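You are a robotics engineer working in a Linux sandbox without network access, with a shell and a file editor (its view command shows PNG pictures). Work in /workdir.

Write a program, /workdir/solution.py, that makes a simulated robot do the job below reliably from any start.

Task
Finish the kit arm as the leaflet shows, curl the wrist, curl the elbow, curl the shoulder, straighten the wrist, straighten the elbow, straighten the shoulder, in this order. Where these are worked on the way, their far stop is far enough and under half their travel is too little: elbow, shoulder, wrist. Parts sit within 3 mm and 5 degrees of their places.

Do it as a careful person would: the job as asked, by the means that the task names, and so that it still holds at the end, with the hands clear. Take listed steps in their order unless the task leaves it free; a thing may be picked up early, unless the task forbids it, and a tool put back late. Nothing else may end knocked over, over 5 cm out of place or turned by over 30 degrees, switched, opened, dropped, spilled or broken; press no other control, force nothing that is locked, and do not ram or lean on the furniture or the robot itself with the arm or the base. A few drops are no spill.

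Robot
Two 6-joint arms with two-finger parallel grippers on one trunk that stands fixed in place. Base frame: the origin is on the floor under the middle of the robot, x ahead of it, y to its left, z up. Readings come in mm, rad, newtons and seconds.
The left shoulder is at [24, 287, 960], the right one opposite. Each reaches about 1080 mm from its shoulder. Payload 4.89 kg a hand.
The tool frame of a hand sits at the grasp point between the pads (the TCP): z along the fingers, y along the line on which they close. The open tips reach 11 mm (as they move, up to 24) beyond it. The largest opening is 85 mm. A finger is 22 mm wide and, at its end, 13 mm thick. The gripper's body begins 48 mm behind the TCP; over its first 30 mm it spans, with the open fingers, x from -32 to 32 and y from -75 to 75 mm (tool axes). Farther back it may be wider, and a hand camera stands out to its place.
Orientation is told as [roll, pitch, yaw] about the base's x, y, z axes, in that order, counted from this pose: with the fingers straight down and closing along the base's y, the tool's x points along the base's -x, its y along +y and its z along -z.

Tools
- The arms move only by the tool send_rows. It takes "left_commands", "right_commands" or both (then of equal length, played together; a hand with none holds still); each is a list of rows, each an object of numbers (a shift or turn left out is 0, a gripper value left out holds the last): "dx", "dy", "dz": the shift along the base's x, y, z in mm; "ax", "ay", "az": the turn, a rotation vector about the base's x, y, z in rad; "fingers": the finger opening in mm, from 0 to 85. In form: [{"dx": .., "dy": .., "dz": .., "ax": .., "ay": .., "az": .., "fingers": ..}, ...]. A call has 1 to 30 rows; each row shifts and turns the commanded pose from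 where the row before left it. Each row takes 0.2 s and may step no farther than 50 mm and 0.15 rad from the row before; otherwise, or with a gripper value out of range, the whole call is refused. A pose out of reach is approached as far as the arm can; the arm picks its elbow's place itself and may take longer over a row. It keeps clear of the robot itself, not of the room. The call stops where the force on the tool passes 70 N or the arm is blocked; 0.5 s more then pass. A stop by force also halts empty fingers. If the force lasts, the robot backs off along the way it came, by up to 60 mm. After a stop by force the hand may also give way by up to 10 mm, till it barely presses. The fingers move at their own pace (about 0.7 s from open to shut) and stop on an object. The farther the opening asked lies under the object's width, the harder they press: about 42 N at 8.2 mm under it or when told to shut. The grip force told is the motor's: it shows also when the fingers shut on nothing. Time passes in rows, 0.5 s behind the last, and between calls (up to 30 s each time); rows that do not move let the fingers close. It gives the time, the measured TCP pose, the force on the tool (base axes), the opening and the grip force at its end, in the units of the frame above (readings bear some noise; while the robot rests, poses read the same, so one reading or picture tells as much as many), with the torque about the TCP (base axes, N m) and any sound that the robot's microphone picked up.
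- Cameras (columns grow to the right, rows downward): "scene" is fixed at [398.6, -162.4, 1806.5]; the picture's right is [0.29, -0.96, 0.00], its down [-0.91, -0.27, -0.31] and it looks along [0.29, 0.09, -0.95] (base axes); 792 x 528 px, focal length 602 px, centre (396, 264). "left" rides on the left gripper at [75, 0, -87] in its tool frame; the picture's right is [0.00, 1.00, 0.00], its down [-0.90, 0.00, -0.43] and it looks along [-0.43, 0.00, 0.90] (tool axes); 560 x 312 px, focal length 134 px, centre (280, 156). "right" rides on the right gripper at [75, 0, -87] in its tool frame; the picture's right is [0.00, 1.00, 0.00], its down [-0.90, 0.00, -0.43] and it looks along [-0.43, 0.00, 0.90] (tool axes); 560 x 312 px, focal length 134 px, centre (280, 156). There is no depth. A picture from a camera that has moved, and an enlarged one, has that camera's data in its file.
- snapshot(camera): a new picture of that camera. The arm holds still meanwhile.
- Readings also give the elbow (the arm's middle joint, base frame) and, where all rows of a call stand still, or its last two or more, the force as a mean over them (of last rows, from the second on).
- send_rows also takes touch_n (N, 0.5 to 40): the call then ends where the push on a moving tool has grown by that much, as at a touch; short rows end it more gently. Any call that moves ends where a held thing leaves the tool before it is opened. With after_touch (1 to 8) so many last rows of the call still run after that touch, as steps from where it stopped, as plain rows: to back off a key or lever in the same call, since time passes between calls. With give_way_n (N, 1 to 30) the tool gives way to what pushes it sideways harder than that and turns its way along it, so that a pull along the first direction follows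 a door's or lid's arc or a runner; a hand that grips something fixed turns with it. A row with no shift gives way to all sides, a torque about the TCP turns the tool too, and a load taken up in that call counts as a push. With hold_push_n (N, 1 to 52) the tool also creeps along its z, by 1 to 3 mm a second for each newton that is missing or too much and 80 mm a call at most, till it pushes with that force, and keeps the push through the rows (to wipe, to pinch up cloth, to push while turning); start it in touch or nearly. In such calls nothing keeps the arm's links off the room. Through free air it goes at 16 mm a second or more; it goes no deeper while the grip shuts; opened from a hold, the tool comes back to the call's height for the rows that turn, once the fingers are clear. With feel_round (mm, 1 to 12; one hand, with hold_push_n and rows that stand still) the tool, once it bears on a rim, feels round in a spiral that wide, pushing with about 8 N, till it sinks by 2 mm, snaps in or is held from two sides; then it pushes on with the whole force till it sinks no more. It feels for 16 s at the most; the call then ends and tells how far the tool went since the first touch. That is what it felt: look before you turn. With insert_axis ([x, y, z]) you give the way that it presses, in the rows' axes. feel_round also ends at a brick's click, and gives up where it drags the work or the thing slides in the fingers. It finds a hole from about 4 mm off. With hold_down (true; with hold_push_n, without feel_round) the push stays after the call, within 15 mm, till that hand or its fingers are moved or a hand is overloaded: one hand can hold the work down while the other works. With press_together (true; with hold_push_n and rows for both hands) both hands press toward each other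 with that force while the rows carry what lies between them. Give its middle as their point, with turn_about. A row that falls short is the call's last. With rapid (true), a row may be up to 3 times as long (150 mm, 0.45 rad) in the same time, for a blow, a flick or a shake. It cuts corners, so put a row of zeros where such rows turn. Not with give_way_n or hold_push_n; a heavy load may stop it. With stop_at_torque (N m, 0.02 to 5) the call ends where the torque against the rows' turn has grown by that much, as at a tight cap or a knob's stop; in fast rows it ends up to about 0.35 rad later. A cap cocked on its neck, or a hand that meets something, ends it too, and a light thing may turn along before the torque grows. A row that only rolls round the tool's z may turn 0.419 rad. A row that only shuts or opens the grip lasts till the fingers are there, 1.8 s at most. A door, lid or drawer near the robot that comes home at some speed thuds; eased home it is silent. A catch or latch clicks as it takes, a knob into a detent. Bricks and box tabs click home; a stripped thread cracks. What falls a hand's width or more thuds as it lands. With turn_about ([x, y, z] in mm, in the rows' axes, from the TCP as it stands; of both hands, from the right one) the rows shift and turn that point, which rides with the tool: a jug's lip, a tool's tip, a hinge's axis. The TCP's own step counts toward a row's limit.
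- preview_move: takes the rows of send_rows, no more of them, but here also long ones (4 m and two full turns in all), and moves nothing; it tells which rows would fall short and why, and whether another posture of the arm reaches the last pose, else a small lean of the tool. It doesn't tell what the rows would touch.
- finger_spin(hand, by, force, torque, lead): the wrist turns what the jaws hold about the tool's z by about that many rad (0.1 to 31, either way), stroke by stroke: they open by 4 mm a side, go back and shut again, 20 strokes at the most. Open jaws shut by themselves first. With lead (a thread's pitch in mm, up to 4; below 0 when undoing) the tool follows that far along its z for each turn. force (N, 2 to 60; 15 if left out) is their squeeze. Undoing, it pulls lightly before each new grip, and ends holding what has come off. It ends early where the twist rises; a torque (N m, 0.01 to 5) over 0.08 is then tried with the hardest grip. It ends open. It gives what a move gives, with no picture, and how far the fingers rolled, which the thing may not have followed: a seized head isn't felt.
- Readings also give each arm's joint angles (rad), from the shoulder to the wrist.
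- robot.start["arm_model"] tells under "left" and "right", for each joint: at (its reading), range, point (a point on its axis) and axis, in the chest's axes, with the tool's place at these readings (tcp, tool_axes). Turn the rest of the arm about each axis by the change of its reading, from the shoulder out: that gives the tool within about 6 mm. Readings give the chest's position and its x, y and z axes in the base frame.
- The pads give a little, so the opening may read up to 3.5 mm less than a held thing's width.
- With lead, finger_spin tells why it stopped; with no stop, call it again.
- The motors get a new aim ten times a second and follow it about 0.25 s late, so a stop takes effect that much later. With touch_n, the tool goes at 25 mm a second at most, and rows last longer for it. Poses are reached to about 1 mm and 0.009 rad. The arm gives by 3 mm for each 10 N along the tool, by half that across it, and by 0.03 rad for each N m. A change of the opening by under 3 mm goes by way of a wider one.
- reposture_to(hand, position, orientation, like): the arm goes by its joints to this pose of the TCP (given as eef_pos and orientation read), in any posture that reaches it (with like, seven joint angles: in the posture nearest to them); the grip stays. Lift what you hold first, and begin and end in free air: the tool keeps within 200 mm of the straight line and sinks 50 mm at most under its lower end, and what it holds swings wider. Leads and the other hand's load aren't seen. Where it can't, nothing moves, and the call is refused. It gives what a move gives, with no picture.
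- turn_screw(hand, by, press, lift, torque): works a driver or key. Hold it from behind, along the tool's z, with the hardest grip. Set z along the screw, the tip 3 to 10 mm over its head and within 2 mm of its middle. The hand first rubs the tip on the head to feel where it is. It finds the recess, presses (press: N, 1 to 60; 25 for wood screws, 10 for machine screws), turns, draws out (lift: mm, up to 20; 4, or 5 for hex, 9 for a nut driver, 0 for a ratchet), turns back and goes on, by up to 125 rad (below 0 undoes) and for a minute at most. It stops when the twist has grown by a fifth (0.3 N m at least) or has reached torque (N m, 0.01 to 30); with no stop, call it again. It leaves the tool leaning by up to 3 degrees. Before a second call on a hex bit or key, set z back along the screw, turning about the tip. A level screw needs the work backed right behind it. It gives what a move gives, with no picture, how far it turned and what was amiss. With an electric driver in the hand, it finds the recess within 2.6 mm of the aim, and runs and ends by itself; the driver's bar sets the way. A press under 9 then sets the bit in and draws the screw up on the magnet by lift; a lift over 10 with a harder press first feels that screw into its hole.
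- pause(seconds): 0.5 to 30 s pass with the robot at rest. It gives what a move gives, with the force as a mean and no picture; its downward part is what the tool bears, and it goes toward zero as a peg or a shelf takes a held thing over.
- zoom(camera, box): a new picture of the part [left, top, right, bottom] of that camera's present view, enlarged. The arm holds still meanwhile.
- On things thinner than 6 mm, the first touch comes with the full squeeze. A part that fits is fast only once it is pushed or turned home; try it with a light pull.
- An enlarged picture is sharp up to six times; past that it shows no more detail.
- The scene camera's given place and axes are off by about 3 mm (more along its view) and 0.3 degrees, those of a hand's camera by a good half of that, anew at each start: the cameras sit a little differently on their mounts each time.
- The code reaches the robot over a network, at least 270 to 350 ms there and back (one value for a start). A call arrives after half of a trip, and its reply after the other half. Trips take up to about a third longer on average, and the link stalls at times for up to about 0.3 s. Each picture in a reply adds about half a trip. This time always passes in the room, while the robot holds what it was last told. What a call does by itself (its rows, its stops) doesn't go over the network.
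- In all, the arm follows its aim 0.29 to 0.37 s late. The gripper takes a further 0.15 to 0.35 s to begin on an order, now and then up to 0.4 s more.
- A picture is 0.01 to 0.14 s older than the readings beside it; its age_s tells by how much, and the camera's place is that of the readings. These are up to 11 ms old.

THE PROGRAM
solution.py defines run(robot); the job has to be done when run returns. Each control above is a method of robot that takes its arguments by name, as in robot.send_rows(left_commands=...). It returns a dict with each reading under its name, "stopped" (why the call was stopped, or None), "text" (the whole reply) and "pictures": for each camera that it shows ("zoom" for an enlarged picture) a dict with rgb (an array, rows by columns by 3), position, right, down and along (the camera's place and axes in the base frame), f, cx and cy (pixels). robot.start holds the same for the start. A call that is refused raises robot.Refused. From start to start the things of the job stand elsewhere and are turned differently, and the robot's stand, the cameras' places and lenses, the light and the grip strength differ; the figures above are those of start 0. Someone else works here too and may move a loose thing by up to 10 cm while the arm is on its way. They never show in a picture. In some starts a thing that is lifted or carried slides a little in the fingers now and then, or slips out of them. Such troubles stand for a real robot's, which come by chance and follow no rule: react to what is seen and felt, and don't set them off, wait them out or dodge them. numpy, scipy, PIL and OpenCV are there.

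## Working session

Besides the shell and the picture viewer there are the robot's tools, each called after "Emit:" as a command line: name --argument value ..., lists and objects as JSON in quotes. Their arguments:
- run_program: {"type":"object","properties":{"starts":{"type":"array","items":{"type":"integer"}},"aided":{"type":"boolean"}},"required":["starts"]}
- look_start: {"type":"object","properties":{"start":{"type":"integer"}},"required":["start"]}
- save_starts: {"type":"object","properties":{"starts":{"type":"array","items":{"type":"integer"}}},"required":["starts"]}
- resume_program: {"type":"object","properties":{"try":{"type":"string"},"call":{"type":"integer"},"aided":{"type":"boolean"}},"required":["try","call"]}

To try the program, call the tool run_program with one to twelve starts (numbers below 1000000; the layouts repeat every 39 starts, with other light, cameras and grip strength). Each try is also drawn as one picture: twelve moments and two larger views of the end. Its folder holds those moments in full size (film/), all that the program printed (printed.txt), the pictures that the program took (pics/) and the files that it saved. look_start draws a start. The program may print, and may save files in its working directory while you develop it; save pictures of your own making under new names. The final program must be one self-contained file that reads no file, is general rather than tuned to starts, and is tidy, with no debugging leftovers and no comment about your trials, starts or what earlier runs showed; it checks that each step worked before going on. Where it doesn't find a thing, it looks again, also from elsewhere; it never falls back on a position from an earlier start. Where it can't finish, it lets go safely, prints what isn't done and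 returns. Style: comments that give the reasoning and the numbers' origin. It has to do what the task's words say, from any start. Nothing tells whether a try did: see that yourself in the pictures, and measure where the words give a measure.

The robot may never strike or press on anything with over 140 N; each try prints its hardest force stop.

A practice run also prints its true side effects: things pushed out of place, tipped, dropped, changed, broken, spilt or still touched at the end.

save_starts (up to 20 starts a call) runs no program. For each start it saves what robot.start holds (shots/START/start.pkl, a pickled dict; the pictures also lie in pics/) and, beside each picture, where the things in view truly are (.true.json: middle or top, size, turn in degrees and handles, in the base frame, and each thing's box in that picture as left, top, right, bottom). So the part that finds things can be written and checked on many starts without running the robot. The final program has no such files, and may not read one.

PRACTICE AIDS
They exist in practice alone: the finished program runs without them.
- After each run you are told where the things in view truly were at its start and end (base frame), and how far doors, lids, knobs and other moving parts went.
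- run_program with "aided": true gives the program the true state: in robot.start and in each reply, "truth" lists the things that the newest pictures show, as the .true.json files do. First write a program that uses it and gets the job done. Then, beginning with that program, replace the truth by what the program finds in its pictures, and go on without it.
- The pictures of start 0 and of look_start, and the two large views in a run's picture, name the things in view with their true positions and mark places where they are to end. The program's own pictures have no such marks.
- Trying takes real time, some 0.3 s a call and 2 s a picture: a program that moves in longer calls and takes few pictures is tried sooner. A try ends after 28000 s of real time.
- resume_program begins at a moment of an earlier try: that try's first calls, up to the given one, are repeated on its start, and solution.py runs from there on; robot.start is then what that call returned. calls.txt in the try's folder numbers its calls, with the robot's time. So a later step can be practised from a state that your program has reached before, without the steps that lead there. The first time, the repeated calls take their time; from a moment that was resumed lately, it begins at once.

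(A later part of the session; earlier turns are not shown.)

```bash
cd /workdir; ls -la . src dev; cat dev/build.sh; wc -l src/*.py; cat src/a_frames.py src/b_shapes.py
```

```text
.:
total 104
drwxr-xr-x  8 agent agent  4096 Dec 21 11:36 .
drwxr-xr-x 22 root  root   4096 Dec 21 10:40 ..
drwxr-xr-x  2 agent agent  4096 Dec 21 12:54 dev
drwxr-xr-x  2 agent agent  4096 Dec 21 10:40 pics
drwxr-xr-x 25 agent agent  4096 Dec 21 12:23 runs
drwxr-xr-x 32 agent agent  4096 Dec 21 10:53 shots
-rw-r--r--  1 agent agent 70168 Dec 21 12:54 solution.py
drwxr-xr-x  2 agent agent  4096 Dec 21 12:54 src
drwxr-xr-x  3 agent agent  4096 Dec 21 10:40 start0

dev:
total 124
drwxr-xr-x 2 agent agent 4096 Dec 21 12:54 .
drwxr-xr-x 8 agent agent 4096 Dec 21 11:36 ..
-rw-r--r-- 1 agent agent 2749 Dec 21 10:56 base.py
-rwxr-xr-x 1 agent agent  140 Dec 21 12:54 build.sh
-rw-r--r-- 1 agent agent  179 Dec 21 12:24 data.py
-rw-r--r-- 1 agent agent  685 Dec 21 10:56 e1.py
-rw-r--r-- 1 agent agent 1405 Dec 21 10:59 e2.py
-rw-r--r-- 1 agent agent 1510 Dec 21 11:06 e3.py
-rw-r--r-- 1 agent agent 1272 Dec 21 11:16 e4.py
-rw-r--r-- 1 agent agent  896 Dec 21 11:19 e5.py
-rw-r--r-- 1 agent agent 1435 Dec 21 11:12 g1.py
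-rw-r--r-- 1 agent agent  392 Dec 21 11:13 g2.py
-rw-r--r-- 1 agent agent 3317 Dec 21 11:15 g3.py
-rw-r--r-- 1 agent agent 1810 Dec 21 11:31 g4.py
-rw-r--r-- 1 agent agent  927 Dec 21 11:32 g5.py
-rw-r--r-- 1 agent agent 2018 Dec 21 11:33 g6.py
-rw-r--r-- 1 agent agent 1318 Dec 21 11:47 g7.py
-rw-r--r-- 1 agent agent  923 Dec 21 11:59 g8.py
-rw-r--r-- 1 agent agent 2896 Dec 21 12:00 g9.py
-rw-r--r-- 1 agent agent 6611 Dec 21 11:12 geo.py
-rw-r--r-- 1 agent agent  978 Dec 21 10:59 kin.py
-rw-r--r-- 1 agent agent 1427 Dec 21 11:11 ortho.py
-rw-r--r-- 1 agent agent  550 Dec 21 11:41 ov.py
-rw-r--r-- 1 agent agent 1782 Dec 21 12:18 park.py
-rw-r--r-- 1 agent agent  268 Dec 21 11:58 pp.py
-rw-r--r-- 1 agent agent 1812 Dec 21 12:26 s1.py
-rw-r--r-- 1 agent agent 1266 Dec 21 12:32 s2.py
-rw-r--r-- 1 agent agent 1240 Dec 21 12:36 s3.py
-rw-r--r-- 1 agent agent 1696 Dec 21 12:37 s4.py
-rw-r--r-- 1 agent agent  949 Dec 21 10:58 view.py

src:
total 128
drwxr-xr-x 2 agent agent  4096 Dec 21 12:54 .
drwxr-xr-x 8 agent agent  4096 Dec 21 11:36 ..
-rw-r--r-- 1 agent agent  2072 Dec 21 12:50 a_frames.py
-rw-r--r-- 1 agent agent  9502 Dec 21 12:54 b_shapes.py
-rw-r--r-- 1 agent agent  5828 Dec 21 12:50 c2_scan.py
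-rw-r--r-- 1 agent agent  8491 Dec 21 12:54 c_vision.py
-rw-r--r-- 1 agent agent  4461 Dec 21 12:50 d_arm.py
-rw-r--r-- 1 agent agent  2922 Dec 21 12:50 e_hand.py
-rw-r--r-- 1 agent agent 10242 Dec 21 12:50 f_plan.py
-rw-r--r-- 1 agent agent 26650 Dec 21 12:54 g_job.py
-rw-r--r-- 1 agent agent  3125 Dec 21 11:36 t1.py
-rw-r--r-- 1 agent agent   500 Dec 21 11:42 t2.py
-rw-r--r-- 1 agent agent  4276 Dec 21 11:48 t3.py
-rw-r--r-- 1 agent agent  5047 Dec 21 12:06 t4.py
-rw-r--r-- 1 agent agent  1585 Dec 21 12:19 t5.py
-rw-r--r-- 1 agent agent  3334 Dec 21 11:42 t_base.py
#!/bin/bash
cd /workdir/src; cat a_frames.py b_shapes.py c_vision.py c2_scan.py d_arm.py e_hand.py f_plan.py g_job.py "$@" > ../solution.py
   69 src/a_frames.py
  169 src/b_shapes.py
  101 src/c2_scan.py
  154 src/c_vision.py
   80 src/d_arm.py
   66 src/e_hand.py
  191 src/f_plan.py
  521 src/g_job.py
   48 src/t1.py
   11 src/t2.py
   68 src/t3.py
   85 src/t4.py
   27 src/t5.py
   50 src/t_base.py
 1640 total
"""Finishes the kit arm and works its three joints from stop to stop.

Things are found by sliding their outlines over the pictures, and measured by fitting their edges.
Grips and paths are chosen by trying many against a model of the robot and of what stands around it.
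"""
import itertools
import math
from collections import namedtuple

import cv2
import numpy as np
from scipy.spatial import ConvexHull
from scipy.spatial.transform import Rotation

DEG = math.pi / 180
inv = np.linalg.inv
norm = np.linalg.norm


class Trouble(Exception):
    """A step did not work; the text tells what was seen or felt."""


# ---------------------------------------------------------------- frames
# A pose is a 4 x 4 matrix. Lengths are in mm, angles in rad.

def shift(x=0., y=0., z=0.):
    pose = np.eye(4)
    pose[:3, 3] = x, y, z
    return pose


def turn(x=0., y=0., z=0.):
    pose = np.eye(4)
    pose[:3, :3] = Rotation.from_rotvec([x, y, z]).as_matrix()
    return pose


def carry(pose, points):
    return np.asarray(points, float) @ pose[:3, :3].T + pose[:3, 3]


def moved(pose, by):
    """The pose shifted along the base's axes."""
    return shift(*by) @ pose


def step_between(a, b):
    """Shift and rotation vector, in the base's axes, that take pose a to pose b."""
    return b[:3, 3] - a[:3, 3], Rotation.from_matrix(b[:3, :3] @ a[:3, :3].T).as_rotvec()


def near(a, b, distance, angle):
    way, spin = step_between(a, b)
    return norm(way) < distance and norm(spin) < angle


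def line(a, b, stride, swing=.13, fewest=1):
    """Poses from a (left out) to b, at most stride mm and swing rad apart."""
    way, spin = step_between(a, b)
    count = max(fewest, math.ceil(norm(way) / stride), math.ceil(norm(spin) / swing))
    share = np.arange(1, count + 1)[:, None] / count
    poses = np.tile(np.eye(4), (count, 1, 1))
    poses[:, :3, :3] = Rotation.from_rotvec(share * spin).as_matrix() @ a[:3, :3]
    poses[:, :3, 3] = a[:3, 3] + share * way
    return list(poses)


FINGERS_DOWN = turn(y=math.pi)     # the tool's axes at orientation [0, 0, 0]

# ---------------------------------------------------------------- shapes

def rect(x, y, length, width, z):
    return [(x + a * length / 2, y + b * width / 2, z) for a, b in ((-1, -1), (1, -1), (1, 1), (-1, 1))]


def block(x, y, length, width, low, high):
    return rect(x, y, length, width, low) + rect(x, y, length, width, high)


def circle(radius, corners):
    return [(radius * math.cos(a), radius * math.sin(a)) for a in np.arange(corners) * 2 * math.pi / corners]


def drum(x, y, radius, low, high, corners=20):
    return [(x + a, y + b, z) for a, b in circle(radius, corners) for z in (low, high)]


def walls(x, y, length, width, thick, low, high):
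    return [solid for s in (-1, 1) for solid in (
        block(x + s * (length - thick) / 2, y, thick, width, low, high),
        block(x, y + s * (width - thick) / 2, length, thick, low, high))]


def cheeks(inner, outer, *ends):
    """The two side plates of a link; each end is a disc (height, radius) about the x axis."""
    return [[(s * x, a, z + b) for z, radius in ends for a, b in circle(radius, 20) for x in (inner, outer)]
            for s in (-1, 1)]


def pillow(length, width, height, radius):
    """A block with all its edges rounded."""
    ball = np.array([v for v in itertools.product((0, .42, 1), repeat=3) if max(v) == 1])
    core = np.array([length, width, height]) / 2 - radius
    corner = core + radius * ball / norm(ball, axis=1)[:, None]
    return np.vstack([corner * signs for signs in itertools.product((-1, 1), repeat=3)]) + [0, 0, height / 2]


class Shape:
    """Convex solids and flat marks on them, with points sampled along all their edges."""

    def __init__(self, solids, marks=(), spacing=1.):
        self.solids = [np.array(solid, float) for solid in solids]
        self.marks = [np.array(mark, float) for mark in marks]
        self.planes = []
        edges = []
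        for corners in self.solids:
            hull = ConvexHull(corners)
            self.planes.append(np.unique(hull.equations.round(5), axis=0))
            for face, k in itertools.product(range(len(hull.simplices)), range(3)):
                other = hull.neighbors[face, k]
                sides = hull.equations[[face, other], :3]
                if face < other and sides[0] @ sides[1] < .9999:
                    edges.append((*corners[np.delete(hull.simplices[face], k)], sides))
        for corners in self.marks:                   # listed anticlockwise, seen from outside
            out = np.cross(corners[1] - corners[0], corners[2] - corners[1])
            edges += [(a, b, np.array([out, out]) / norm(out)) for a, b in zip(corners, np.roll(corners, -1, 0))]
        samples = []
        for a, b, sides in edges:
            length = norm(b - a)
            count = max(1, round(length / spacing))
            samples += [(a + (b - a) * (k + .5) / count, (b - a) / length, sides, length / count / spacing)
                        for k in range(count)]
        self.points, self.tangents, self.sides, self.weights = map(np.array, zip(*samples))
        # An edge that bends by under 35 degrees belongs to a round face and shows only as an outline.
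        bend = (self.sides[:, 0] * self.sides[:, 1]).sum(1)
        self.sharp = (bend < math.cos(35 * DEG)) | (bend > .99995)
        # The box around the shape reaches down to the origin: pins too thin to draw stand there.
        corners = np.vstack(self.solids)
        self.low, self.high = corners.min(0).clip(None, [np.inf, np.inf, 0]), corners.max(0)
        self.middle, self.size = (self.low + self.high) / 2, self.high - self.low
        self.box = np.array(list(itertools.product(*np.linspace(self.low, self.high, 4).T)))

    def hides(self, eye, points):
        """Which of the points lie behind a solid, seen from the eye (all in the shape's frame)."""
        hidden = np.zeros(len(points), bool)
        for planes in self.planes:
            out = points @ planes[:, :3].T + planes[:, 3] + .15       # a point on a face is outside
            rate = (eye - points) @ planes[:, :3].T + 1e-9
            cross = -out / rate
            hidden |= np.where(rate < 0, cross, 0).max(1) < np.where(rate > 0, cross, 1).min(1).clip(None, 1)
        return hidden

    def distance(self, points, radii):
        """How far each ball is from the shape; beyond 25 mm, from the box around it."""
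        def from_box(low, high, points):
            return norm(np.maximum(low - points, points - high).clip(0), axis=-1)

        gaps = from_box(self.low, self.high, points) - radii
        close = gaps < 25
        if close.any():
            points = points[close]
            gaps[close] = np.min([np.maximum((points @ planes[:, :3].T + planes[:, 3]).max(1),
                                             from_box(solid.min(0), solid.max(0), points))
                                  for solid, planes in zip(self.solids, self.planes)], 0) - radii[close]
        return gaps

    def edges_seen(self, eye):
        """Which samples show as an edge from the eye (in the shape's frame)."""
        sight = eye - self.points
        facing = (self.sides * sight[:, None]).sum(2) / norm(sight, axis=1)[:, None]
        seen = np.where(self.sharp, facing.max(1) > .1, facing.prod(1) < 0)
        seen[seen] = ~self.hides(eye, self.points[seen])
        return seen


class Thing:
    """A shape at a pose, told in the frame of its parent: another thing, a hand, or the base (None)."""

    def __init__(self, shape, pose, parent=None, screened=True):
        self.shape, self.pose, self.parent = shape, pose, parent
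        self.known = True
        self.screened = screened                     # whether the fingers may hide it
        self.doubt = 0.                              # mm of room that the fingers leave it beyond the usual

    def world(self, view=None):
        return self.pose if self.parent is None else self.parent.world(view) @ self.pose

    def attach(self, parent):
        self.pose, self.parent = inv(parent.world()) @ self.world(), parent

    def corners(self):
        return carry(self.world(), self.shape.box)

    def rides_on(self, other):
        return self is other or isinstance(self.parent, Thing) and self.parent.rides_on(other)


# The kit's sizes were measured in close pictures taken from many sides.
# Kit frame: origin on the table under the arm, x along the joints' axes and away from the
# table's front edge, y toward the end of the plate that carries the tray.
PLATE = Shape(
    [block(0, 45, 159.7, 229.8, 0, 6.5), block(-35, 105, 53.6, 71.7, 6.5, 9.6)]      # plate, white board
    + [block(-35 + s * 18, 105, 4.5, 43.5, 9.6, 18.1) for s in (-1, 1)]               # its two sockets
    + walls(40, 105, 44.1, 75.1, 3, 6.5, 15.1)                                        # battery tray
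    + [drum(0, 0, 50, 6.5, 10.2, 48), drum(0, 0, 42.9, 10.2, 55.4, 48), block(0, 0, 33, 19, 55.4, 95)],
    [rect(-35, 139, 24, 4, 9.7)], spacing=1.5)                                        # yellow mark
# Each link has its origin on its own pivot and stands upright along z.
UPPER_ARM = Shape(cheeks(18.5, 22, (0, 17), (59, 12))
                  + [block(0, 0, 37, 25, 27, 56), block(0, 0, 23.4, 17.3, 56, 94)], spacing=1.5)
FOREARM = Shape(cheeks(13, 16, (0, 11), (44, 9))
                + [block(0, 0, 26, 16, 20, 53), block(0, 0, 14, 11.5, 53, 76.5)], spacing=1.5)
CUP = Shape(cheeks(8.4, 11, (0, 6.9), (8, 6.9)) + [block(0, 0, 22.3, 29.7, 12.6, 17.5)]
            + walls(0, 0, 19.1, 29.8, 3, 17.5, 26.9), spacing=.7)
# Each loose part has its origin under its middle, x along its length and z up as it is mounted.
BATTERY = Shape([pillow(68, 37, 19, 5.3)], [rect(s * 20, 0, 6.1, 27.15, 19.2) for s in (-1, 1)])
BOARD = Shape([block(0, 0, 59.7, 45.8, 8.5, 10.1)]
              + [solid for s in (-1, 1) for solid in (
                  block(6, s * 6.35, 31.8, 4.6, 10.1, 18.7),                          # sockets
                  drum(-20.1, s * 11, 3.9, 10.1, 18),                                 # capacitors
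                  block(0, s * 18, 40.6, 2.5, 6, 8.5))],                              # pin strips
              [rect(-27.9, 0, 3.4, 24.1, 10.6)])                                      # yellow strip
RECEIVER = Shape([block(0, 0, 36, 16, 8.5, 10.1), block(0, 0, 17.7, 9.9, 10.1, 15.1)]
                 + [block(s * 14.1, 0, 4, 6, 10.1, 11.1) for s in (-1, 1)], spacing=.7)
SERVO = Shape([block(0, 0, 23, 12.25, 0, 25.4), drum(0, 0, 2.5, 25.4, 31.3)],
              [[(s * x, -s * 6.2, z) for x, z, _ in rect(0, 17.6, 16.2, 9.2, 0)] for s in (-1, 1)], spacing=.7)
CLAW = Shape([block(0, 0, 30.2, 19.1, 0, 13.9), block(0, 0, 34.3, 19.2, 13.9, 23)]
             + [solid for s in (-1, 1) for solid in (
                 rect(s * 11.6, 0, 8.9, 11.8, 23) + rect(s * 9.1, 0, 4.2, 8.2, 52),
                 block(s * 6.9, 0, 1, 7, 40.3, 51.6))], spacing=.7)

# What the hands keep off, in the kit frame and with some 10 mm to spare: the table, the wall behind
# it, the leaflet that leans back in front of that wall, and the tall work at the next place.
FURNITURE = Shape([block(55, 450, 570, 1520, -700, 0), block(520, 0, 400, 3000, -700, 1500),
                   rect(215, 0, 220, 520, 0) + rect(255, 0, 140, 520, 275), block(55, 800, 570, 760, 0, 330)],
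                  spacing=500)
NEIGHBOURS = Shape([block(55, 345, 570, 150, 0, 42)], spacing=500)                    # its small parts
TRUNK = Shape([block(-75, 0, 450, 1000, 0, 990)], spacing=500)                        # in the base frame
```

```bash
cd /workdir; cat src/c_vision.py src/c2_scan.py
```

```text
# ---------------------------------------------------------------- measuring in pictures

class Camera(Thing):
    """The fixed camera, or one that rides on a hand. Fitting corrects its pose."""

    def __init__(self, robot, name, hand=None):
        self.robot, self.name, self.lens = robot, name, robot.start["pictures"][name]
        pose = shift(*self.lens["position"])
        axes = np.array([self.lens["right"], self.lens["down"], self.lens["along"]]).T
        pose[:3, :3] = Rotation.from_matrix(axes).as_matrix()
        super().__init__(None, inv(hand.pose) @ pose if hand else pose, hand)

    def look(self, points, margin=0.):
        """An enlarged picture that holds the points, with margin mm around them."""
        local = carry(inv(self.world()), points)
        depth = local[:, 2:].clip(20)
        size, focal = np.array(self.lens["rgb"].shape[1::-1], float), self.lens["f"]
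        low, high = ([self.lens["cx"], self.lens["cy"]] + pick(focal * (local[:, :2] + pad) / depth, 0)
                     for pick, pad in ((np.min, -margin), (np.max, margin)))
        half = size / 2 * ((high - low) / size).max().clip(1 / 6, 1)     # sharp up to six times
        middle = ((low + high) / 2).clip(half, size - half)
        reply = self.robot.zoom(camera=self.name, box=[*map(float, middle - half), *map(float, middle + half)])
        if self.parent:
            self.parent.read(reply)
        return View(reply["pictures"]["zoom"], self)


class View:
    """A picture, with its camera and with where that camera's hand was when it was taken."""

    def __init__(self, picture, camera):
        self.rgb, self.camera, hand = picture["rgb"], camera, camera.parent
        self.focal, self.centre = picture["f"], np.array([picture["cx"], picture["cy"]])
        self.tool = hand.pose if hand else None
        self.screens = [Thing(hand_screen(hand.gap), hand.pose)] if hand else []
        # The power lifts the edges of dark parts; the blur takes the grain off.
        self.smooth = cv2.GaussianBlur(255 * (self.rgb.astype(np.float32) / 255) ** .8, (0, 0), .7)

    def eye(self):
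        return self.camera.world(self)

    def project(self, points):
        """Pixels and depths of points of the base frame."""
        local = carry(inv(self.eye()), points)
        depth = np.maximum(local[..., 2], 1.)
        return self.centre + self.focal * local[..., :2] / depth[..., None], depth

    def holds(self, pixels, border=4):
        return ((pixels > border) & (pixels < np.array(self.rgb.shape[1::-1]) - border)).all(-1)

    def off_centre(self, point):
        return abs(self.project(point)[0] / self.rgb.shape[1::-1] - .5).max()

    def edge_near(self, pixels, normals, reach):
        """Offset along each normal to the best edge within reach (pixels), and that edge's contrast."""
        steps = np.arange(-math.ceil(reach) - 2, math.ceil(reach) + 2.1, .5)
        profile = 0
        for aside in (-1.5, 0, 1.5):
            at = pixels[:, None] + steps[:, None] * normals[:, None] + aside * normals[:, None, ::-1] * [-1, 1]
            profile = profile + cv2.remap(self.smooth, (at - .5).astype(np.float32), None, cv2.INTER_CUBIC,
                                          borderMode=cv2.BORDER_REPLICATE) / 3
        slope = norm(profile[:, 2:] - profile[:, :-2], axis=2)
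        before, here, after, steps = slope[:, :-2], slope[:, 1:-1], slope[:, 2:], steps[2:-2]
        merit = here * ((here > before) & (here >= after)) * np.exp(-.85 * (steps / reach) ** 2)
        best = np.arange(len(pixels)), merit.argmax(1)
        bulge = np.minimum(before[best] - 2 * here[best] + after[best], -1e-6)
        offset = steps[best[1]] + np.clip(.25 * (before[best] - after[best]) / bulge, -.25, .25)
        return offset, np.where(merit[best] > 0, here[best], 0)


class Edges:
    """The edges of one thing that a view should show, each paired with the nearest edge in the picture."""

    def __init__(self, thing, view, others, reach):
        self.thing, self.view = thing, view
        shape, pose, eye = thing.shape, thing.world(view), view.eye()
        points = carry(pose, shape.points)
        pixels, depth = view.project(points)
        seen = view.holds(pixels) & (depth > 20) & shape.edges_seen(carry(inv(pose), eye[:3, 3]))
        for other in others + (view.screens if thing.screened else []):
            if other is not thing and seen.any():
                back = inv(other.world(view))
                seen[seen] = ~other.shape.hides(carry(back, eye[:3, 3]), carry(back, points[seen]))
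        self.count = int(seen.sum())
        if not self.count:
            return
        self.points, pixels, depth = points[seen], pixels[seen], depth[seen]
        along = view.project(self.points + .01 * shape.tangents[seen] @ pose[:3, :3].T)[0] - pixels
        self.normals = along[:, ::-1] * [1, -1] / (norm(along, axis=1)[:, None] + 1e-12)
        self.scale = view.focal / np.median(depth)                    # pixels per mm
        self.reach = max(1.5, reach * self.scale)
        self.offsets, contrast = view.edge_near(pixels, self.normals, self.reach)
        self.lengths = shape.weights[seen]
        self.trust = contrast ** 2 / (contrast ** 2 + 12 ** 2)        # grain reaches about 5 grey levels
        slant = ((pixels - view.centre) * self.normals).sum(1, keepdims=True)
        self.slopes = np.hstack([self.normals * view.focal, -slant]) @ eye[:3, :3].T / depth[:, None]

    def rates(self, free):
        """Pixels that each edge moves along its normal, per shift and turn of a thing about its own axes."""
        sign = int(self.thing.rides_on(free)) - int(self.view.camera is free)
        pose = free.world(self.view)
        spin = np.cross(self.points - pose[:3, 3], self.slopes)
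        return sign * np.hstack([self.slopes @ pose[:3, :3], spin @ pose[:3, :3]])


def find_edges(things, views, others, reach):
    found = [Edges(thing, view, [*things, *others], reach) for view in views for thing in things]
    return [edges for edges in found if edges.count]


def support(found, within):
    """The share of the edges that the pictures bear out within so many mm (or a pixel)."""
    borne = sum((e.lengths * e.trust * (abs(e.offsets) < max(1, within * e.scale))).sum() for e in found)
    return borne / (sum(e.lengths.sum() for e in found) + 10)


def choose(thing, poses, views, things, others=()):
    """Puts the thing at that one of the poses where the edges of all things are best borne out."""
    def merit(pose):
        thing.pose = pose
        found = find_edges(things, views, others, 2.)
        return support(found, .7) + support(found, 1.5)

    thing.pose = max(poses, key=merit)


def fit(things, views, free, others=(), reach=2.):
    """Moves the free things until the edges of all things lie on those in the pictures.

    free tells for a thing or camera how far it may be off, along (mm) and about (degrees) its own
    axes; 0 holds it. The others only hide edges. reach (mm) is how far edges are looked for at first.
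    Returns the support of the first thing: 0.5 to 0.85 where it is there, under 0.4 where it is not.
    """
    stiffness = 1 / (np.concatenate([np.multiply(s, [1, 1, 1, DEG, DEG, DEG]) for s in free.values()]) + 1e-6) ** 2
    gone = np.zeros(len(stiffness))
    for reach in [reach * .7 ** k for k in range(12) if reach * .7 ** k > .4] + [.4, .4]:
        found = find_edges(things, views, others, reach)
        if not found:
            break
        rates = np.vstack([np.hstack([edges.rates(thing) for thing in free]) for edges in found])
        offsets = np.concatenate([edges.offsets for edges in found])
        weights = np.concatenate([edges.trust * edges.lengths for edges in found])
        slack = np.concatenate([np.full(edges.count, max(.5, edges.reach / 4)) for edges in found])
        step = np.zeros_like(gone)
        for _ in range(6):
            # Cauchy weights let edges that belong to something else fall out. Neighbouring
            # samples err together, so ten of them count as one.
            weighted = rates.T * (weights / (slack ** 2 + (offsets - rates @ step) ** 2) / 10)
            step = np.linalg.solve(weighted @ rates + np.diag(stiffness), weighted @ offsets - stiffness * gone)
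        gone += step
        for thing, (x, y, z, *spin) in zip(free, step.reshape(-1, 6)):
            thing.pose = thing.pose @ shift(x, y, z) @ turn(*spin)
    return support([edges for edges in found if edges.thing is things[0]], .3)


# ---------------------------------------------------------------- searching in pictures

def likeness(rgb, colour):
    """How much each pixel looks like the colour (0 to 1). Glare pales a colour but keeps its hue."""
    rgb, colour = np.asarray(rgb, np.float32), np.array(colour, np.float32)
    grey = rgb.mean(-1)
    tint, wanted = (rgb - grey[..., None]) / (grey[..., None] + 20), colour - colour.mean()
    strength = norm(tint, axis=-1)
    if norm(wanted) > 1:
        hue = tint @ wanted / norm(wanted) / (strength + 1e-6)
        return ((hue - .75) / .2).clip(0, 1) * (strength / .3).clip(0, 1)
    shade = (grey - 75) / 40 if colour[0] > 128 else (115 - grey) / 40
    return shade.clip(0, 1) * (2 - strength / .2).clip(0, 1)


def flat_map(views, frame, cells, cell, colour, known):
    """Lays views from one eye flat on the frame's x-y plane.

    Returns 9 layers: how clearly an edge runs in each of 8 directions (below 0: it runs across),
    and the likeness to the colour. Edges that the known things account for are left out.
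    """
    grid = np.stack(np.meshgrid(np.arange(cells[0]), np.arange(cells[1]), [0], indexing="ij"), -1)[:, :, 0]
    points = carry(frame, grid * cell)
    layers = np.zeros((9, *cells), np.float32)
    for view in views:
        pixels, depth = view.project(points)
        inside = view.holds(pixels, 5)
        if not inside.any():
            continue
        blur = .35 * cell * view.focal / np.median(depth[inside])
        flat = cv2.remap(cv2.GaussianBlur(view.smooth, (0, 0), blur), (pixels - .5).astype(np.float32), None,
                         cv2.INTER_LINEAR, borderMode=cv2.BORDER_REPLICATE)
        dx, dy = (cv2.Sobel(flat, -1, *order) / 8 for order in ((0, 1), (1, 0)))
        # Doubled angles make an edge count the same whichever side is the brighter one.
        run = -((dx + 1j * dy) ** 2).sum(2) / ((dx * dx + dy * dy).sum(2) + 2.5 ** 2)
        layers[:8, inside] = (run[inside] * np.exp(-1j * np.arange(8) * math.pi / 4)[:, None]).real
        layers[8, inside] = likeness(255 * (flat[inside] / 255) ** 1.25, colour)
    eye = carry(inv(frame), views[0].eye()[:3, 3])
    explained = np.zeros(cells, np.uint8)
    for thing in known:
        spots = np.rint(outline(thing.shape, inv(frame) @ thing.world(), eye)[0] / cell).astype(int)
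        explained[tuple(spots[((spots >= 0) & (spots < cells)).all(1)].T)] = 1
    layers[:8] *= 1 - cv2.dilate(explained, np.ones((5, 5), np.uint8))
    return layers


def outline(shape, pose, eye):
    """Where the shape's edges fall on the plane z = 0, seen from the eye, and their layers in a flat map."""
    seen = shape.edges_seen(carry(inv(pose), eye))
    rays = carry(pose, [shape.points[seen], shape.points[seen] + .01 * shape.tangents[seen]]) - eye
    spots, beside = eye[:2] - eye[2] * rays[..., :2] / np.minimum(rays[..., 2:], -1)
    return spots, np.rint(np.arctan2(*(beside - spots).T[::-1]) * 8 / math.pi).astype(int) % 8


def scan(views, frame, area, shape, rests, colour, known=(), cell=1.):
    """Slides the shape over the area ((x from, to), (y from, to)) of the frame's x-y plane.

    It is tried in each of the rests at every turn. Returns the 8 best matches as (score, pose).
    """
    radius = norm(shape.size) / 2
    level = min(shape.size[2] / 2, 26)
    rim = math.ceil(2 * radius / cell)
    low, span = np.array(area)[:, 0], np.diff(area)[:, 0]
    corner = frame @ shift(*(low - rim * cell), level)
    inner = np.ceil(span / cell).astype(int)
    layers = flat_map(views, corner, tuple(inner + 2 * rim), cell, colour, known)
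    eye = carry(inv(corner), views[0].eye()[:3, 3])
    # One template serves as far as the changing line of sight shifts its top by 2 cells;
    # turns are so close that its far corner is off by as much.
    tiles = np.ceil(inner / (4 * eye[2] / level)).astype(int)
    tile = -(-inner // tiles)
    layers = np.pad(layers, ((0, 0), (0, tiles[0]), (0, tiles[1])))
    windows = np.lib.stride_tricks.sliding_window_view(layers, tile, (1, 2))
    turns = np.linspace(0, 2 * math.pi, max(24, round(math.pi * radius / 2 / cell / 2) * 2), endpoint=False)
    matches = []
    for first in itertools.product(*(rim + np.arange(n) * size for n, size in zip(tiles, tile))):
        centre = np.array(first) + tile // 2
        for rest, angle in itertools.product(rests, turns):
            pose = shift(*centre * cell, -level) @ turn(z=angle) @ rest
            spots, runs = outline(shape, pose, eye)
            some = slice(None, None, len(spots) // 120 + 1)
            spots, runs = spots[some] / cell - centre, runs[some]
            middle, count = spots.mean(0), len(spots)
            rings = [middle + scale * (spots[::4] - middle) for scale in (.7, 1.6)]
            rows, columns = (np.rint(np.vstack([spots, *rings])).astype(int).clip(-rim, rim - 1) + first).T
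            inside, outside = np.split(windows[8, rows[count:], columns[count:]], 2)
            edges = windows[runs, rows[:count], columns[:count]]
            # Print and borders offer many long lines that run one way, so the weaker of the
            # template's two directions counts most.
            lengthwise = (runs - np.bincount(runs).argmax() + 1) % 8 < 3
            weaker = np.min([edges[way].mean(0) for way in (lengthwise, ~lengthwise) if way.any()], 0)
            score = .7 * weaker + .3 * edges.mean(0) + .3 * (inside - .3 * outside).mean(0)
            best = np.unravel_index(score.argmax(), score.shape)
            matches.append((score[best], corner @ moved(pose, [*(best - tile // 2) * cell, 0])))
    distinct = []
    for score, pose in sorted(matches, key=lambda match: -match[0]):
        if len(distinct) < 8 and not any(near(pose, other, 10 * cell, .5) for _, other in distinct):
            distinct.append((score, pose))
    return distinct
```

```bash
cd /workdir; cat src/d_arm.py src/e_hand.py src/f_plan.py
```

```text
# ---------------------------------------------------------------- the robot's body
# Link lengths and joint ranges are those of robot.start["arm_model"]; the ranges are cut by
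# 0.1 rad or more, and joint 5 keeps off 0 and pi, where the wrist would have to flip.
JOINT_LOW = np.array([-2.8, -1.5, .25, -1., .25, -2.95])
JOINT_HIGH = np.array([2.8, 1.8, 2.7, 4.6, 2.8, 2.95])
# Balls that cover an arm: 4 on the upper arm, 8 on the forearm, 10 on the wrist.
ARM_RADII = np.array([65] * 5 + [55] + [50] * 4 + [66] * 4 + [58] * 4 + [54] * 2 + [50] * 2, float)


def tip_reach(gap):
    """How far the finger tips stand beyond the TCP: they swing on 57.5 mm links, 11 mm when open."""
    return math.sqrt(57.5 ** 2 - (gap / 2 - 5.7) ** 2) - 33


def posture(side, poses):
    """Joint angles and the centres of the arm's balls at each tool pose (side: left 1, right -1).

    This is the posture that the robot starts in and keeps: elbow up, wrist ahead of the forearm.
    """
    def dot(a, b):
        return (a * b).sum(-1)

    poses = np.reshape(poses, (-1, 4, 4))
    base, up = np.array([60., 420 * side, 960]), np.array([0., 0, 1])
    tool_x, tool_z = poses[:, :3, 0], poses[:, :3, 2]
    wrist = poses[:, :3, 3] - 242 * tool_z - base
    heading = np.arctan2(wrist[:, 1], wrist[:, 0]) + side * np.arcsin((134 / norm(wrist[:, :2], axis=1)).clip(0, 1))
    ahead = np.stack([np.cos(heading), np.sin(heading), 0 * heading], 1)
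    inward = side * np.cross(ahead, up)
    link = side * np.cross(inward, tool_z)
    link /= norm(link, axis=1)[:, None] + 1e-9
    knee = wrist - 100 * link
    end = knee - 134 * inward
    bend = np.arccos(((dot(end, end) - 425 ** 2 - 392 ** 2) / (2 * 425 * 392)).clip(-1, 1))
    lean = np.arctan2(dot(end, ahead), end[:, 2]) - np.arctan2(392 * np.sin(bend), 425 + 392 * np.cos(bend))
    elbow = 425 * (np.sin(lean)[:, None] * ahead + np.cos(lean)[:, None] * up)
    joints = np.stack([-side * heading, lean, bend, lean + bend - np.arctan2(-link[:, 2], dot(link, ahead)),
                       np.arccos(dot(tool_z, inward).clip(-1, 1)),
                       side * np.arctan2(dot(np.cross(link, tool_x), tool_z), -dot(link, tool_x))], 1)
    balls = ([138 * inward + k / 3 * elbow for k in range(4)] + [elbow + k / 6 * (end - elbow) for k in range(7)]
             + [end - 30 * inward, end + 67 * inward, knee, knee - 25 * link, knee + 50 * link]
             + [wrist + k * tool_z for k in (0, -25, 40, 70, 100, 125)])
    return joints, base + np.stack(balls, 1)


def joint_room(joints):
    """How far (rad) the joint nearest to its limit is from it; below 0 the pose is out of reach."""
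    return np.minimum(joints - JOINT_LOW, JOINT_HIGH - joints).min(-1)


def hand_balls(gap):
    """Balls (x, y, z, radius in the tool frame) that cover a hand; on the fingers they are points."""
    tip, inner = tip_reach(gap), gap / 2
    half = [(x, inner + y, tip - z, 0) for x in (-11, 11) for y in (0, 13) for z in (0, 5, 11, 18, 26, 35)]
    half += [(x, inner + y, tip, 0) for x in (-5.5, 0, 5.5) for y in (0, 6.5, 13)]
    half += [(x, inner + 6.5, tip, 0) for x in (-11, 11)]
    for x in (-1, 1):
        half += [(10 * x, inner + 9, tip - 46, 11), (6 * x, inner + 23, tip - 54, 13),      # knuckles
                 (10 * x, inner / 2 + 11, -42, 11), (6 * x, 48, -78, 22),                   # links
                 (17 * x, 20, -69, 21), (17 * x, 20, -98, 24)]                              # palm
    rest = [(92, 0, -102, 34), (55, 0, -118, 24), (-38, 0, -120, 26)]                       # camera, mount, plug
    return np.array(half + [(x, -y, z, r) for x, y, z, r in half] + rest, float)


def hand_screen(gap):
    """What the fingers and their links hide from the hand's own camera."""
    tip = tip_reach(gap)
    return Shape([solid for s in (-1, 1) for solid in (
        block(0, s * (gap / 2 + 6.7), 23.5, 15, tip - 45, tip + .7),
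        block(0, s * (gap / 2 + 16), 40, 36, tip - 52, tip - 36) + block(0, s * 35, 42, 70, -90, -89))], spacing=50)


def pad_faces(gap):
    """The pads' inner faces, 22 mm wide with 5 mm corners. Their rims show sharply in the hand's camera."""
    tip = tip_reach(gap) - .33
    rim = [(s * (6 + 5 * math.cos(a)), tip - 5 + 5 * math.sin(a))
           for s in (-1, 1) for a in np.linspace(0, math.pi / 2, 5)] + [(-11, tip - 37.4), (11, tip - 37.4)]
    return Shape([[(x, s * (gap / 2 + y), z) for x, z in rim for y in (.07, .1)] for s in (-1, 1)], spacing=.7)


class Hand:
    """One arm: what it last read, what it was last told, and what it holds."""

    def __init__(self, robot, name):
        self.robot, self.name, self.side = robot, name, 1 if name == "left" else -1
        self.read(robot.start)
        self.aim = self.pose            # rows add up on the commanded pose, not on the measured one
        self.camera = Camera(robot, name, self)
        self.surveyed = False
        self.load = None
        # Here the arm is out of the other one's way and out of the scene camera's sight of the table.
        self.park = moved(FINGERS_DOWN, [300, 410 * self.side, 1200])

    def world(self, view=None):
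        return view.tool if view else self.pose

    def read(self, reply):
        self.pose = np.eye(4)
        self.pose[:3, :3] = Rotation.from_euler("xyz", reply[self.name + "_orientation"]).as_matrix()
        self.pose = moved(self.pose @ FINGERS_DOWN, reply[self.name + "_eef_pos"])
        self.gap = min(max(reply[self.name + "_finger_gap"], 0.), 85.)
        self.force = np.array(reply[self.name + "_wrist_force"])
        self.text = reply["text"]

    def send(self, poses, fingers=None, **options):
        """One row to each of the poses. Returns why the robot stopped early, or None."""
        for first in range(0, len(poses), 30):
            rows = []
            for pose in poses[first:first + 30]:
                step = np.concatenate(step_between(self.aim, pose))
                rows.append(dict(zip(("dx", "dy", "dz", "ax", "ay", "az"), map(float, step))))
                self.aim = pose
            if fingers is not None:
                rows[0]["fingers"] = float(fingers)
            reply = self.robot.send_rows(**{self.name + "_commands": rows}, **options)
            self.read(reply)
            if reply["stopped"]:
                self.aim = self.pose
                return reply["stopped"]
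        return None

    def follow(self, poses, **options):
        """Like send, for a move that should meet nothing."""
        stopped = self.send(poses, **options)
        if stopped:
            raise Trouble(f"the {self.name} hand was stopped: {stopped}")
        if not near(self.pose, self.aim, 12, .08):
            raise Trouble(f"the {self.name} hand fell short of its aim")

    def go(self, goal, stride=20., **options):
        self.follow(line(self.aim, goal, stride), **options)

    def set_fingers(self, gap):
        self.send([self.aim] * 3, fingers=min(gap, 85))

    def settle(self, goal, within):
        """The arm comes to rest up to 3 mm and 0.01 rad from its aim; this aims off by as much."""
        for _ in range(7):
            way, spin = step_between(self.pose, goal)
            if norm(way * [1, 1, .5]) < within and norm(spin) < .01:
                break
            aim = turn(*spin * (norm(spin) > .005)) @ self.aim
            aim[:3, 3] = self.aim[:3, 3] + .7 * way
            self.go(aim)


# ---------------------------------------------------------------- planning

Grip = namedtuple("Grip", "hand pose width opening")     # pose: of the tool, in the gripped thing's frame
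TRAVEL_ROOM = 12.      # mm kept on the way; the arm strays by up to 5 and cuts corners
FINGER_ROOM = .6       # mm kept by the fingers at a grip, where the hand is placed to 0.4
LIFT = 25.             # mm that a part is raised straight up before it travels
STAND_OFF = 55.        # mm from which a grip is approached and to which the hand withdraws
BACK = shift(z=-STAND_OFF)


def clearance(hand, poses, gap, things, load=None):
    """The least distance (mm) of hand, load and arm from the things and from the robot, at each pose.

    The other arm is taken to be parked. A pose out of reach gives -99.
    """
    poses = np.reshape(poses, (-1, 4, 4))
    joints, arm = posture(hand.side, poses)
    least = np.full(len(poses), -99.)
    able = joint_room(joints) > 0
    poses, arm = poses[able], arm[able]
    balls = hand_balls(gap)
    if load is not None:
        balls = np.vstack([balls, np.c_[load, np.zeros(len(load))]])
    body = balls[:, 3] > 0
    tool = balls[:, :3] @ poses[:, :3, :3].transpose(0, 2, 1) + poses[:, None, :3, 3]
    # Beyond the fingers' ends the model is rougher and errors are larger: 3 mm more, 8 for the arm.
    centres = np.concatenate([tool, arm[:, 4:]], 1)
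    radii = np.broadcast_to(np.r_[balls[:, 3] + 3 * body, ARM_RADII[4:] + 8], centres.shape[:2])
    gaps = [thing.shape.distance(carry(inv(thing.world()), centres), radii).min(1) - thing.doubt for thing in things]
    gaps.append(TRUNK.distance(centres[:, :-10], radii[:, :-10]).min(1))
    gaps.append(TRUNK.distance(arm[:, 10:], radii[:, -12:]).min(1))

    def apart(a, a_radii, b, b_radii):
        return (norm(a[:, :, None] - b[:, None], axis=3) - a_radii[:, None] - b_radii).min((1, 2))

    parked = shift(y=-2 * hand.park[1, 3]) @ hand.park
    other = np.concatenate([posture(-hand.side, parked)[1], [carry(parked, [[0, 0, -60]])]], 1)
    outer = np.r_[body, np.ones(len(ARM_RADII) - 4, bool)]
    gaps.append(apart(centres[:, outer], radii[:1, outer].ravel(), other, np.r_[ARM_RADII, 110])
                if len(poses) else np.zeros(0))
    gaps.append(apart(tool[:, body], balls[body, 3], arm[:, :13], ARM_RADII[:13] - 15))
    least[able] = np.min(gaps, 0)
    return least


def sweep(hand, a, b, stride):
    """A straight way from a to b. The tool rolls the long way round if joint 6 would pass its end."""
    poses = line(a, b, stride)
    end = np.unwrap(posture(hand.side, [a, *poses])[0][:, 5])[-1]
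    if abs(end) < math.pi:
        return poses
    roll = step_between(a, b)[1] @ b[:3, 2] - hand.side * math.copysign(2 * math.pi, end)
    unrolled = b @ turn(z=-roll)
    poses = line(a, unrolled, stride, fewest=math.ceil((norm(step_between(a, unrolled)[1]) + abs(roll)) / .13))
    return [pose @ turn(z=roll * (k + 1) / len(poses)) for k, pose in enumerate(poses)]


def route(hand, start, goal, gaps, things, front, load=None):
    """The corners of the shortest clear way with two bends, or None.

    Each bend lies above its end, back along the tool, toward the table's front, or all of these.
    A short way is also a low one, so what slips out of the fingers does not fall far.
    """
    def room(poses):
        return min(clearance(hand, poses, gap, things, load).min() for gap in gaps)

    def bends(end):
        return [moved(end @ shift(z=-back), [0, 0, up] + out * front)
                for up in (0, 20, 45, 80, 130, 200, 290) for back in (0, 60) for out in (0, 70, 150)]

    ends = start, goal
    sides = [bends(end) for end in ends]
    for k, poses in enumerate(sides):
        roomy = np.min([clearance(hand, poses, gap, things, load) for gap in gaps], 0) > TRAVEL_ROOM
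        # An end may be closer to something than a way should be, but its leg gets no closer.
        need = min(TRAVEL_ROOM, room(ends[k])) - 1
        sides[k] = [pose for pose in itertools.compress(poses, roomy) if room(line(ends[k], pose, 12)) > need]

    def length(pair):
        return norm(np.diff([pose[:3, 3] for pose in (start, *pair, goal)], axis=0), axis=1).sum()

    for first, second in sorted(itertools.product(*sides), key=length)[:400]:
        poses = sweep(hand, first, second, 15)
        if room(poses[::4]) > TRAVEL_ROOM and room(poses) > TRAVEL_ROOM:
            return [start, first, second, goal]
    return None


def part_grips(part):
    """All grips on a part as (cost, width, pose): across it or lengthwise, at any tilt about that line.

    hold is how far the part's grip point lies inside the rim of the pads. A tilted pad gets a
    better hold on a flat part with its corner, so it may also be set aside.
    """
    grips = []
    for axis, tilt, flip in itertools.product((0, 1), range(-180, 180, 10), (0, 1)):
        width = part.shape.size[1 - axis]
        way = shift(z=part.grip_height) @ turn(z=axis * math.pi / 2) @ turn(y=tilt * DEG) @ FINGERS_DOWN
        for hold in (12, 9, 7, 5, 3.5, 2.5):
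            for aside in {0, max(11 - hold, 0), -max(11 - hold, 0)} if tilt else {0}:
                pose = way @ shift(aside, 0, hold - tip_reach(width)) @ turn(z=flip * math.pi)
                grips.append((5 / hold + .6 * axis + .4 * (aside != 0), width, pose))
    return grips


def plan_transfer(hands, part, goals, things, entry, slack=12):
    """The best grip that takes the part to one of the goals (cost, pose), with that goal; or None.

    hands holds (cost, hand). The part comes down on the goal from entry mm above it.
    """
    here, options = part.world(), []
    for (hand_cost, hand), (goal_cost, goal) in itertools.product(hands, goals):
        costs, widths, poses = map(np.array, zip(*part.grips))
        ends = here @ poses, goal @ poses
        tilts = np.arccos([-end[:, 2, 2].clip(-1, 1) for end in ends])
        room = np.min([joint_room(posture(hand.side, end)[0]) for end in ends], 0)
        costs = costs + hand_cost + goal_cost + tilts.sum(0) + 4 * (.25 - room).clip(0)
        # The pads have to close level, or one of them would meet the table first.
        usable = (tilts.max(0) < 62 * DEG) & (room > 0) & (abs(ends[0][:, 2, 1]) < .3)
        options += [(costs[k], Grip(hand, poses[k], widths[k], min(widths[k] + slack, 85)), goal)
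                    for k in np.flatnonzero(usable)]
    close_by = [thing for thing in things if thing.shape is not NEIGHBOURS]
    verdicts = {}

    def clear(grip, place, rise):
        key = grip.hand, grip.pose.tobytes(), place.tobytes()
        if key not in verdicts:
            pose = place @ grip.pose
            verdicts[key] = all(clearance(grip.hand, poses, gap, close_by).min() > FINGER_ROOM for gap, poses in (
                (grip.width, pose), (grip.opening, [pose, *line(pose, pose @ BACK, 8)]),
                (grip.width, line(pose, moved(pose, [0, 0, rise]), 8))))
        return verdicts[key]

    for _, grip, goal in sorted(options, key=lambda option: option[0]):
        if clear(grip, here, LIFT) and clear(grip, goal, entry + TRAVEL_ROOM):
            return grip, goal
    return None


def plan_bend(hands, link, goal, things):
    """The best grip for turning a link toward the goal angle, with the angle that it gets to; or None.

    Pads on the link's front and back steer its angle best. Pads on its sides let it swivel by a few
    degrees, but that grip can come from above where the other would bring the wrist down to the table.
    """
    start = link.angle
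    angles = np.linspace(start, goal, math.ceil(abs(goal - start) / (7 * DEG)) + 1)
    others = [thing for thing in things if thing is not link]
    options = []
    for (hand_cost, hand), axis in itertools.product(hands, (0, 1)):
        width = link.widths[axis]
        poses = np.array([shift(z=link.grip_height) @ turn(z=axis * math.pi / 2) @ turn(y=tilt * DEG) @ FINGERS_DOWN
                          @ shift(z=10 - tip_reach(width)) @ turn(z=flip)
                          for tilt in range(-165, 180, 15) for flip in (0, math.pi)])
        going, spare, last = np.ones(len(poses), bool), np.ones(len(poses)), None
        for k, angle in enumerate(angles):
            link.angle = angle
            tool = link.world() @ poses
            joints = posture(hand.side, tool)[0]
            going &= clearance(hand, tool, width, others) > 2
            if last is not None:
                going &= abs(joints - last).max(1) < .6      # no joint has to jump or swing wide
            last, spare = joints, np.minimum(spare, joint_room(joints))
            free = np.all([clearance(hand, tool @ shift(z=-back), width + 16, things) > least
                           for back, least in ((0, 2), (15, 2), (35, 2), (STAND_OFF, 8))], 0)
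            if k == 0:
                going &= free
            else:
                left = abs(goal - angle) / abs(goal - start)
                options += [(hand_cost + axis + 2 * (left > 0) + 4 * left + 4 * max(.3 - spare[n], 0),
                             Grip(hand, poses[n], width, width + 16), angle) for n in np.flatnonzero(going & free)]
    link.angle = start
    return min(options, key=lambda option: option[0])[1:] if options else None


def vantage(hand, point, distance, heading, lean, things):
    """A clear pose from which the hand's camera sees the point about so; or None.

    heading is the way the camera faces; with no lean the fingers point straight down. The point
    lies 17 degrees off the tool's axis, where the open fingers hide nothing of what is around it.
    """
    sight = hand.camera.pose[:3, 3] + distance * np.array([-math.sin(17 * DEG), 0, math.cos(17 * DEG)])
    changes = sorted(itertools.product(np.arange(-9, 9) * 20 * DEG, np.arange(-2, 4) * 12 * DEG, (0, 70, 140)),
                     key=lambda change: abs(change[0]) + 2 * abs(change[1]) + change[2] / 90)
    poses = [shift(*point) @ turn(z=heading + more) @ turn(y=-lean - tilt) @ FINGERS_DOWN @ shift(*-sight)
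             @ shift(z=-back) for more, tilt, back in changes]
    usable = clearance(hand, poses, 85, things) > TRAVEL_ROOM + 3
    usable &= joint_room(posture(hand.side, poses)[0]) > .05
    return next(itertools.compress(poses, usable), None)
```

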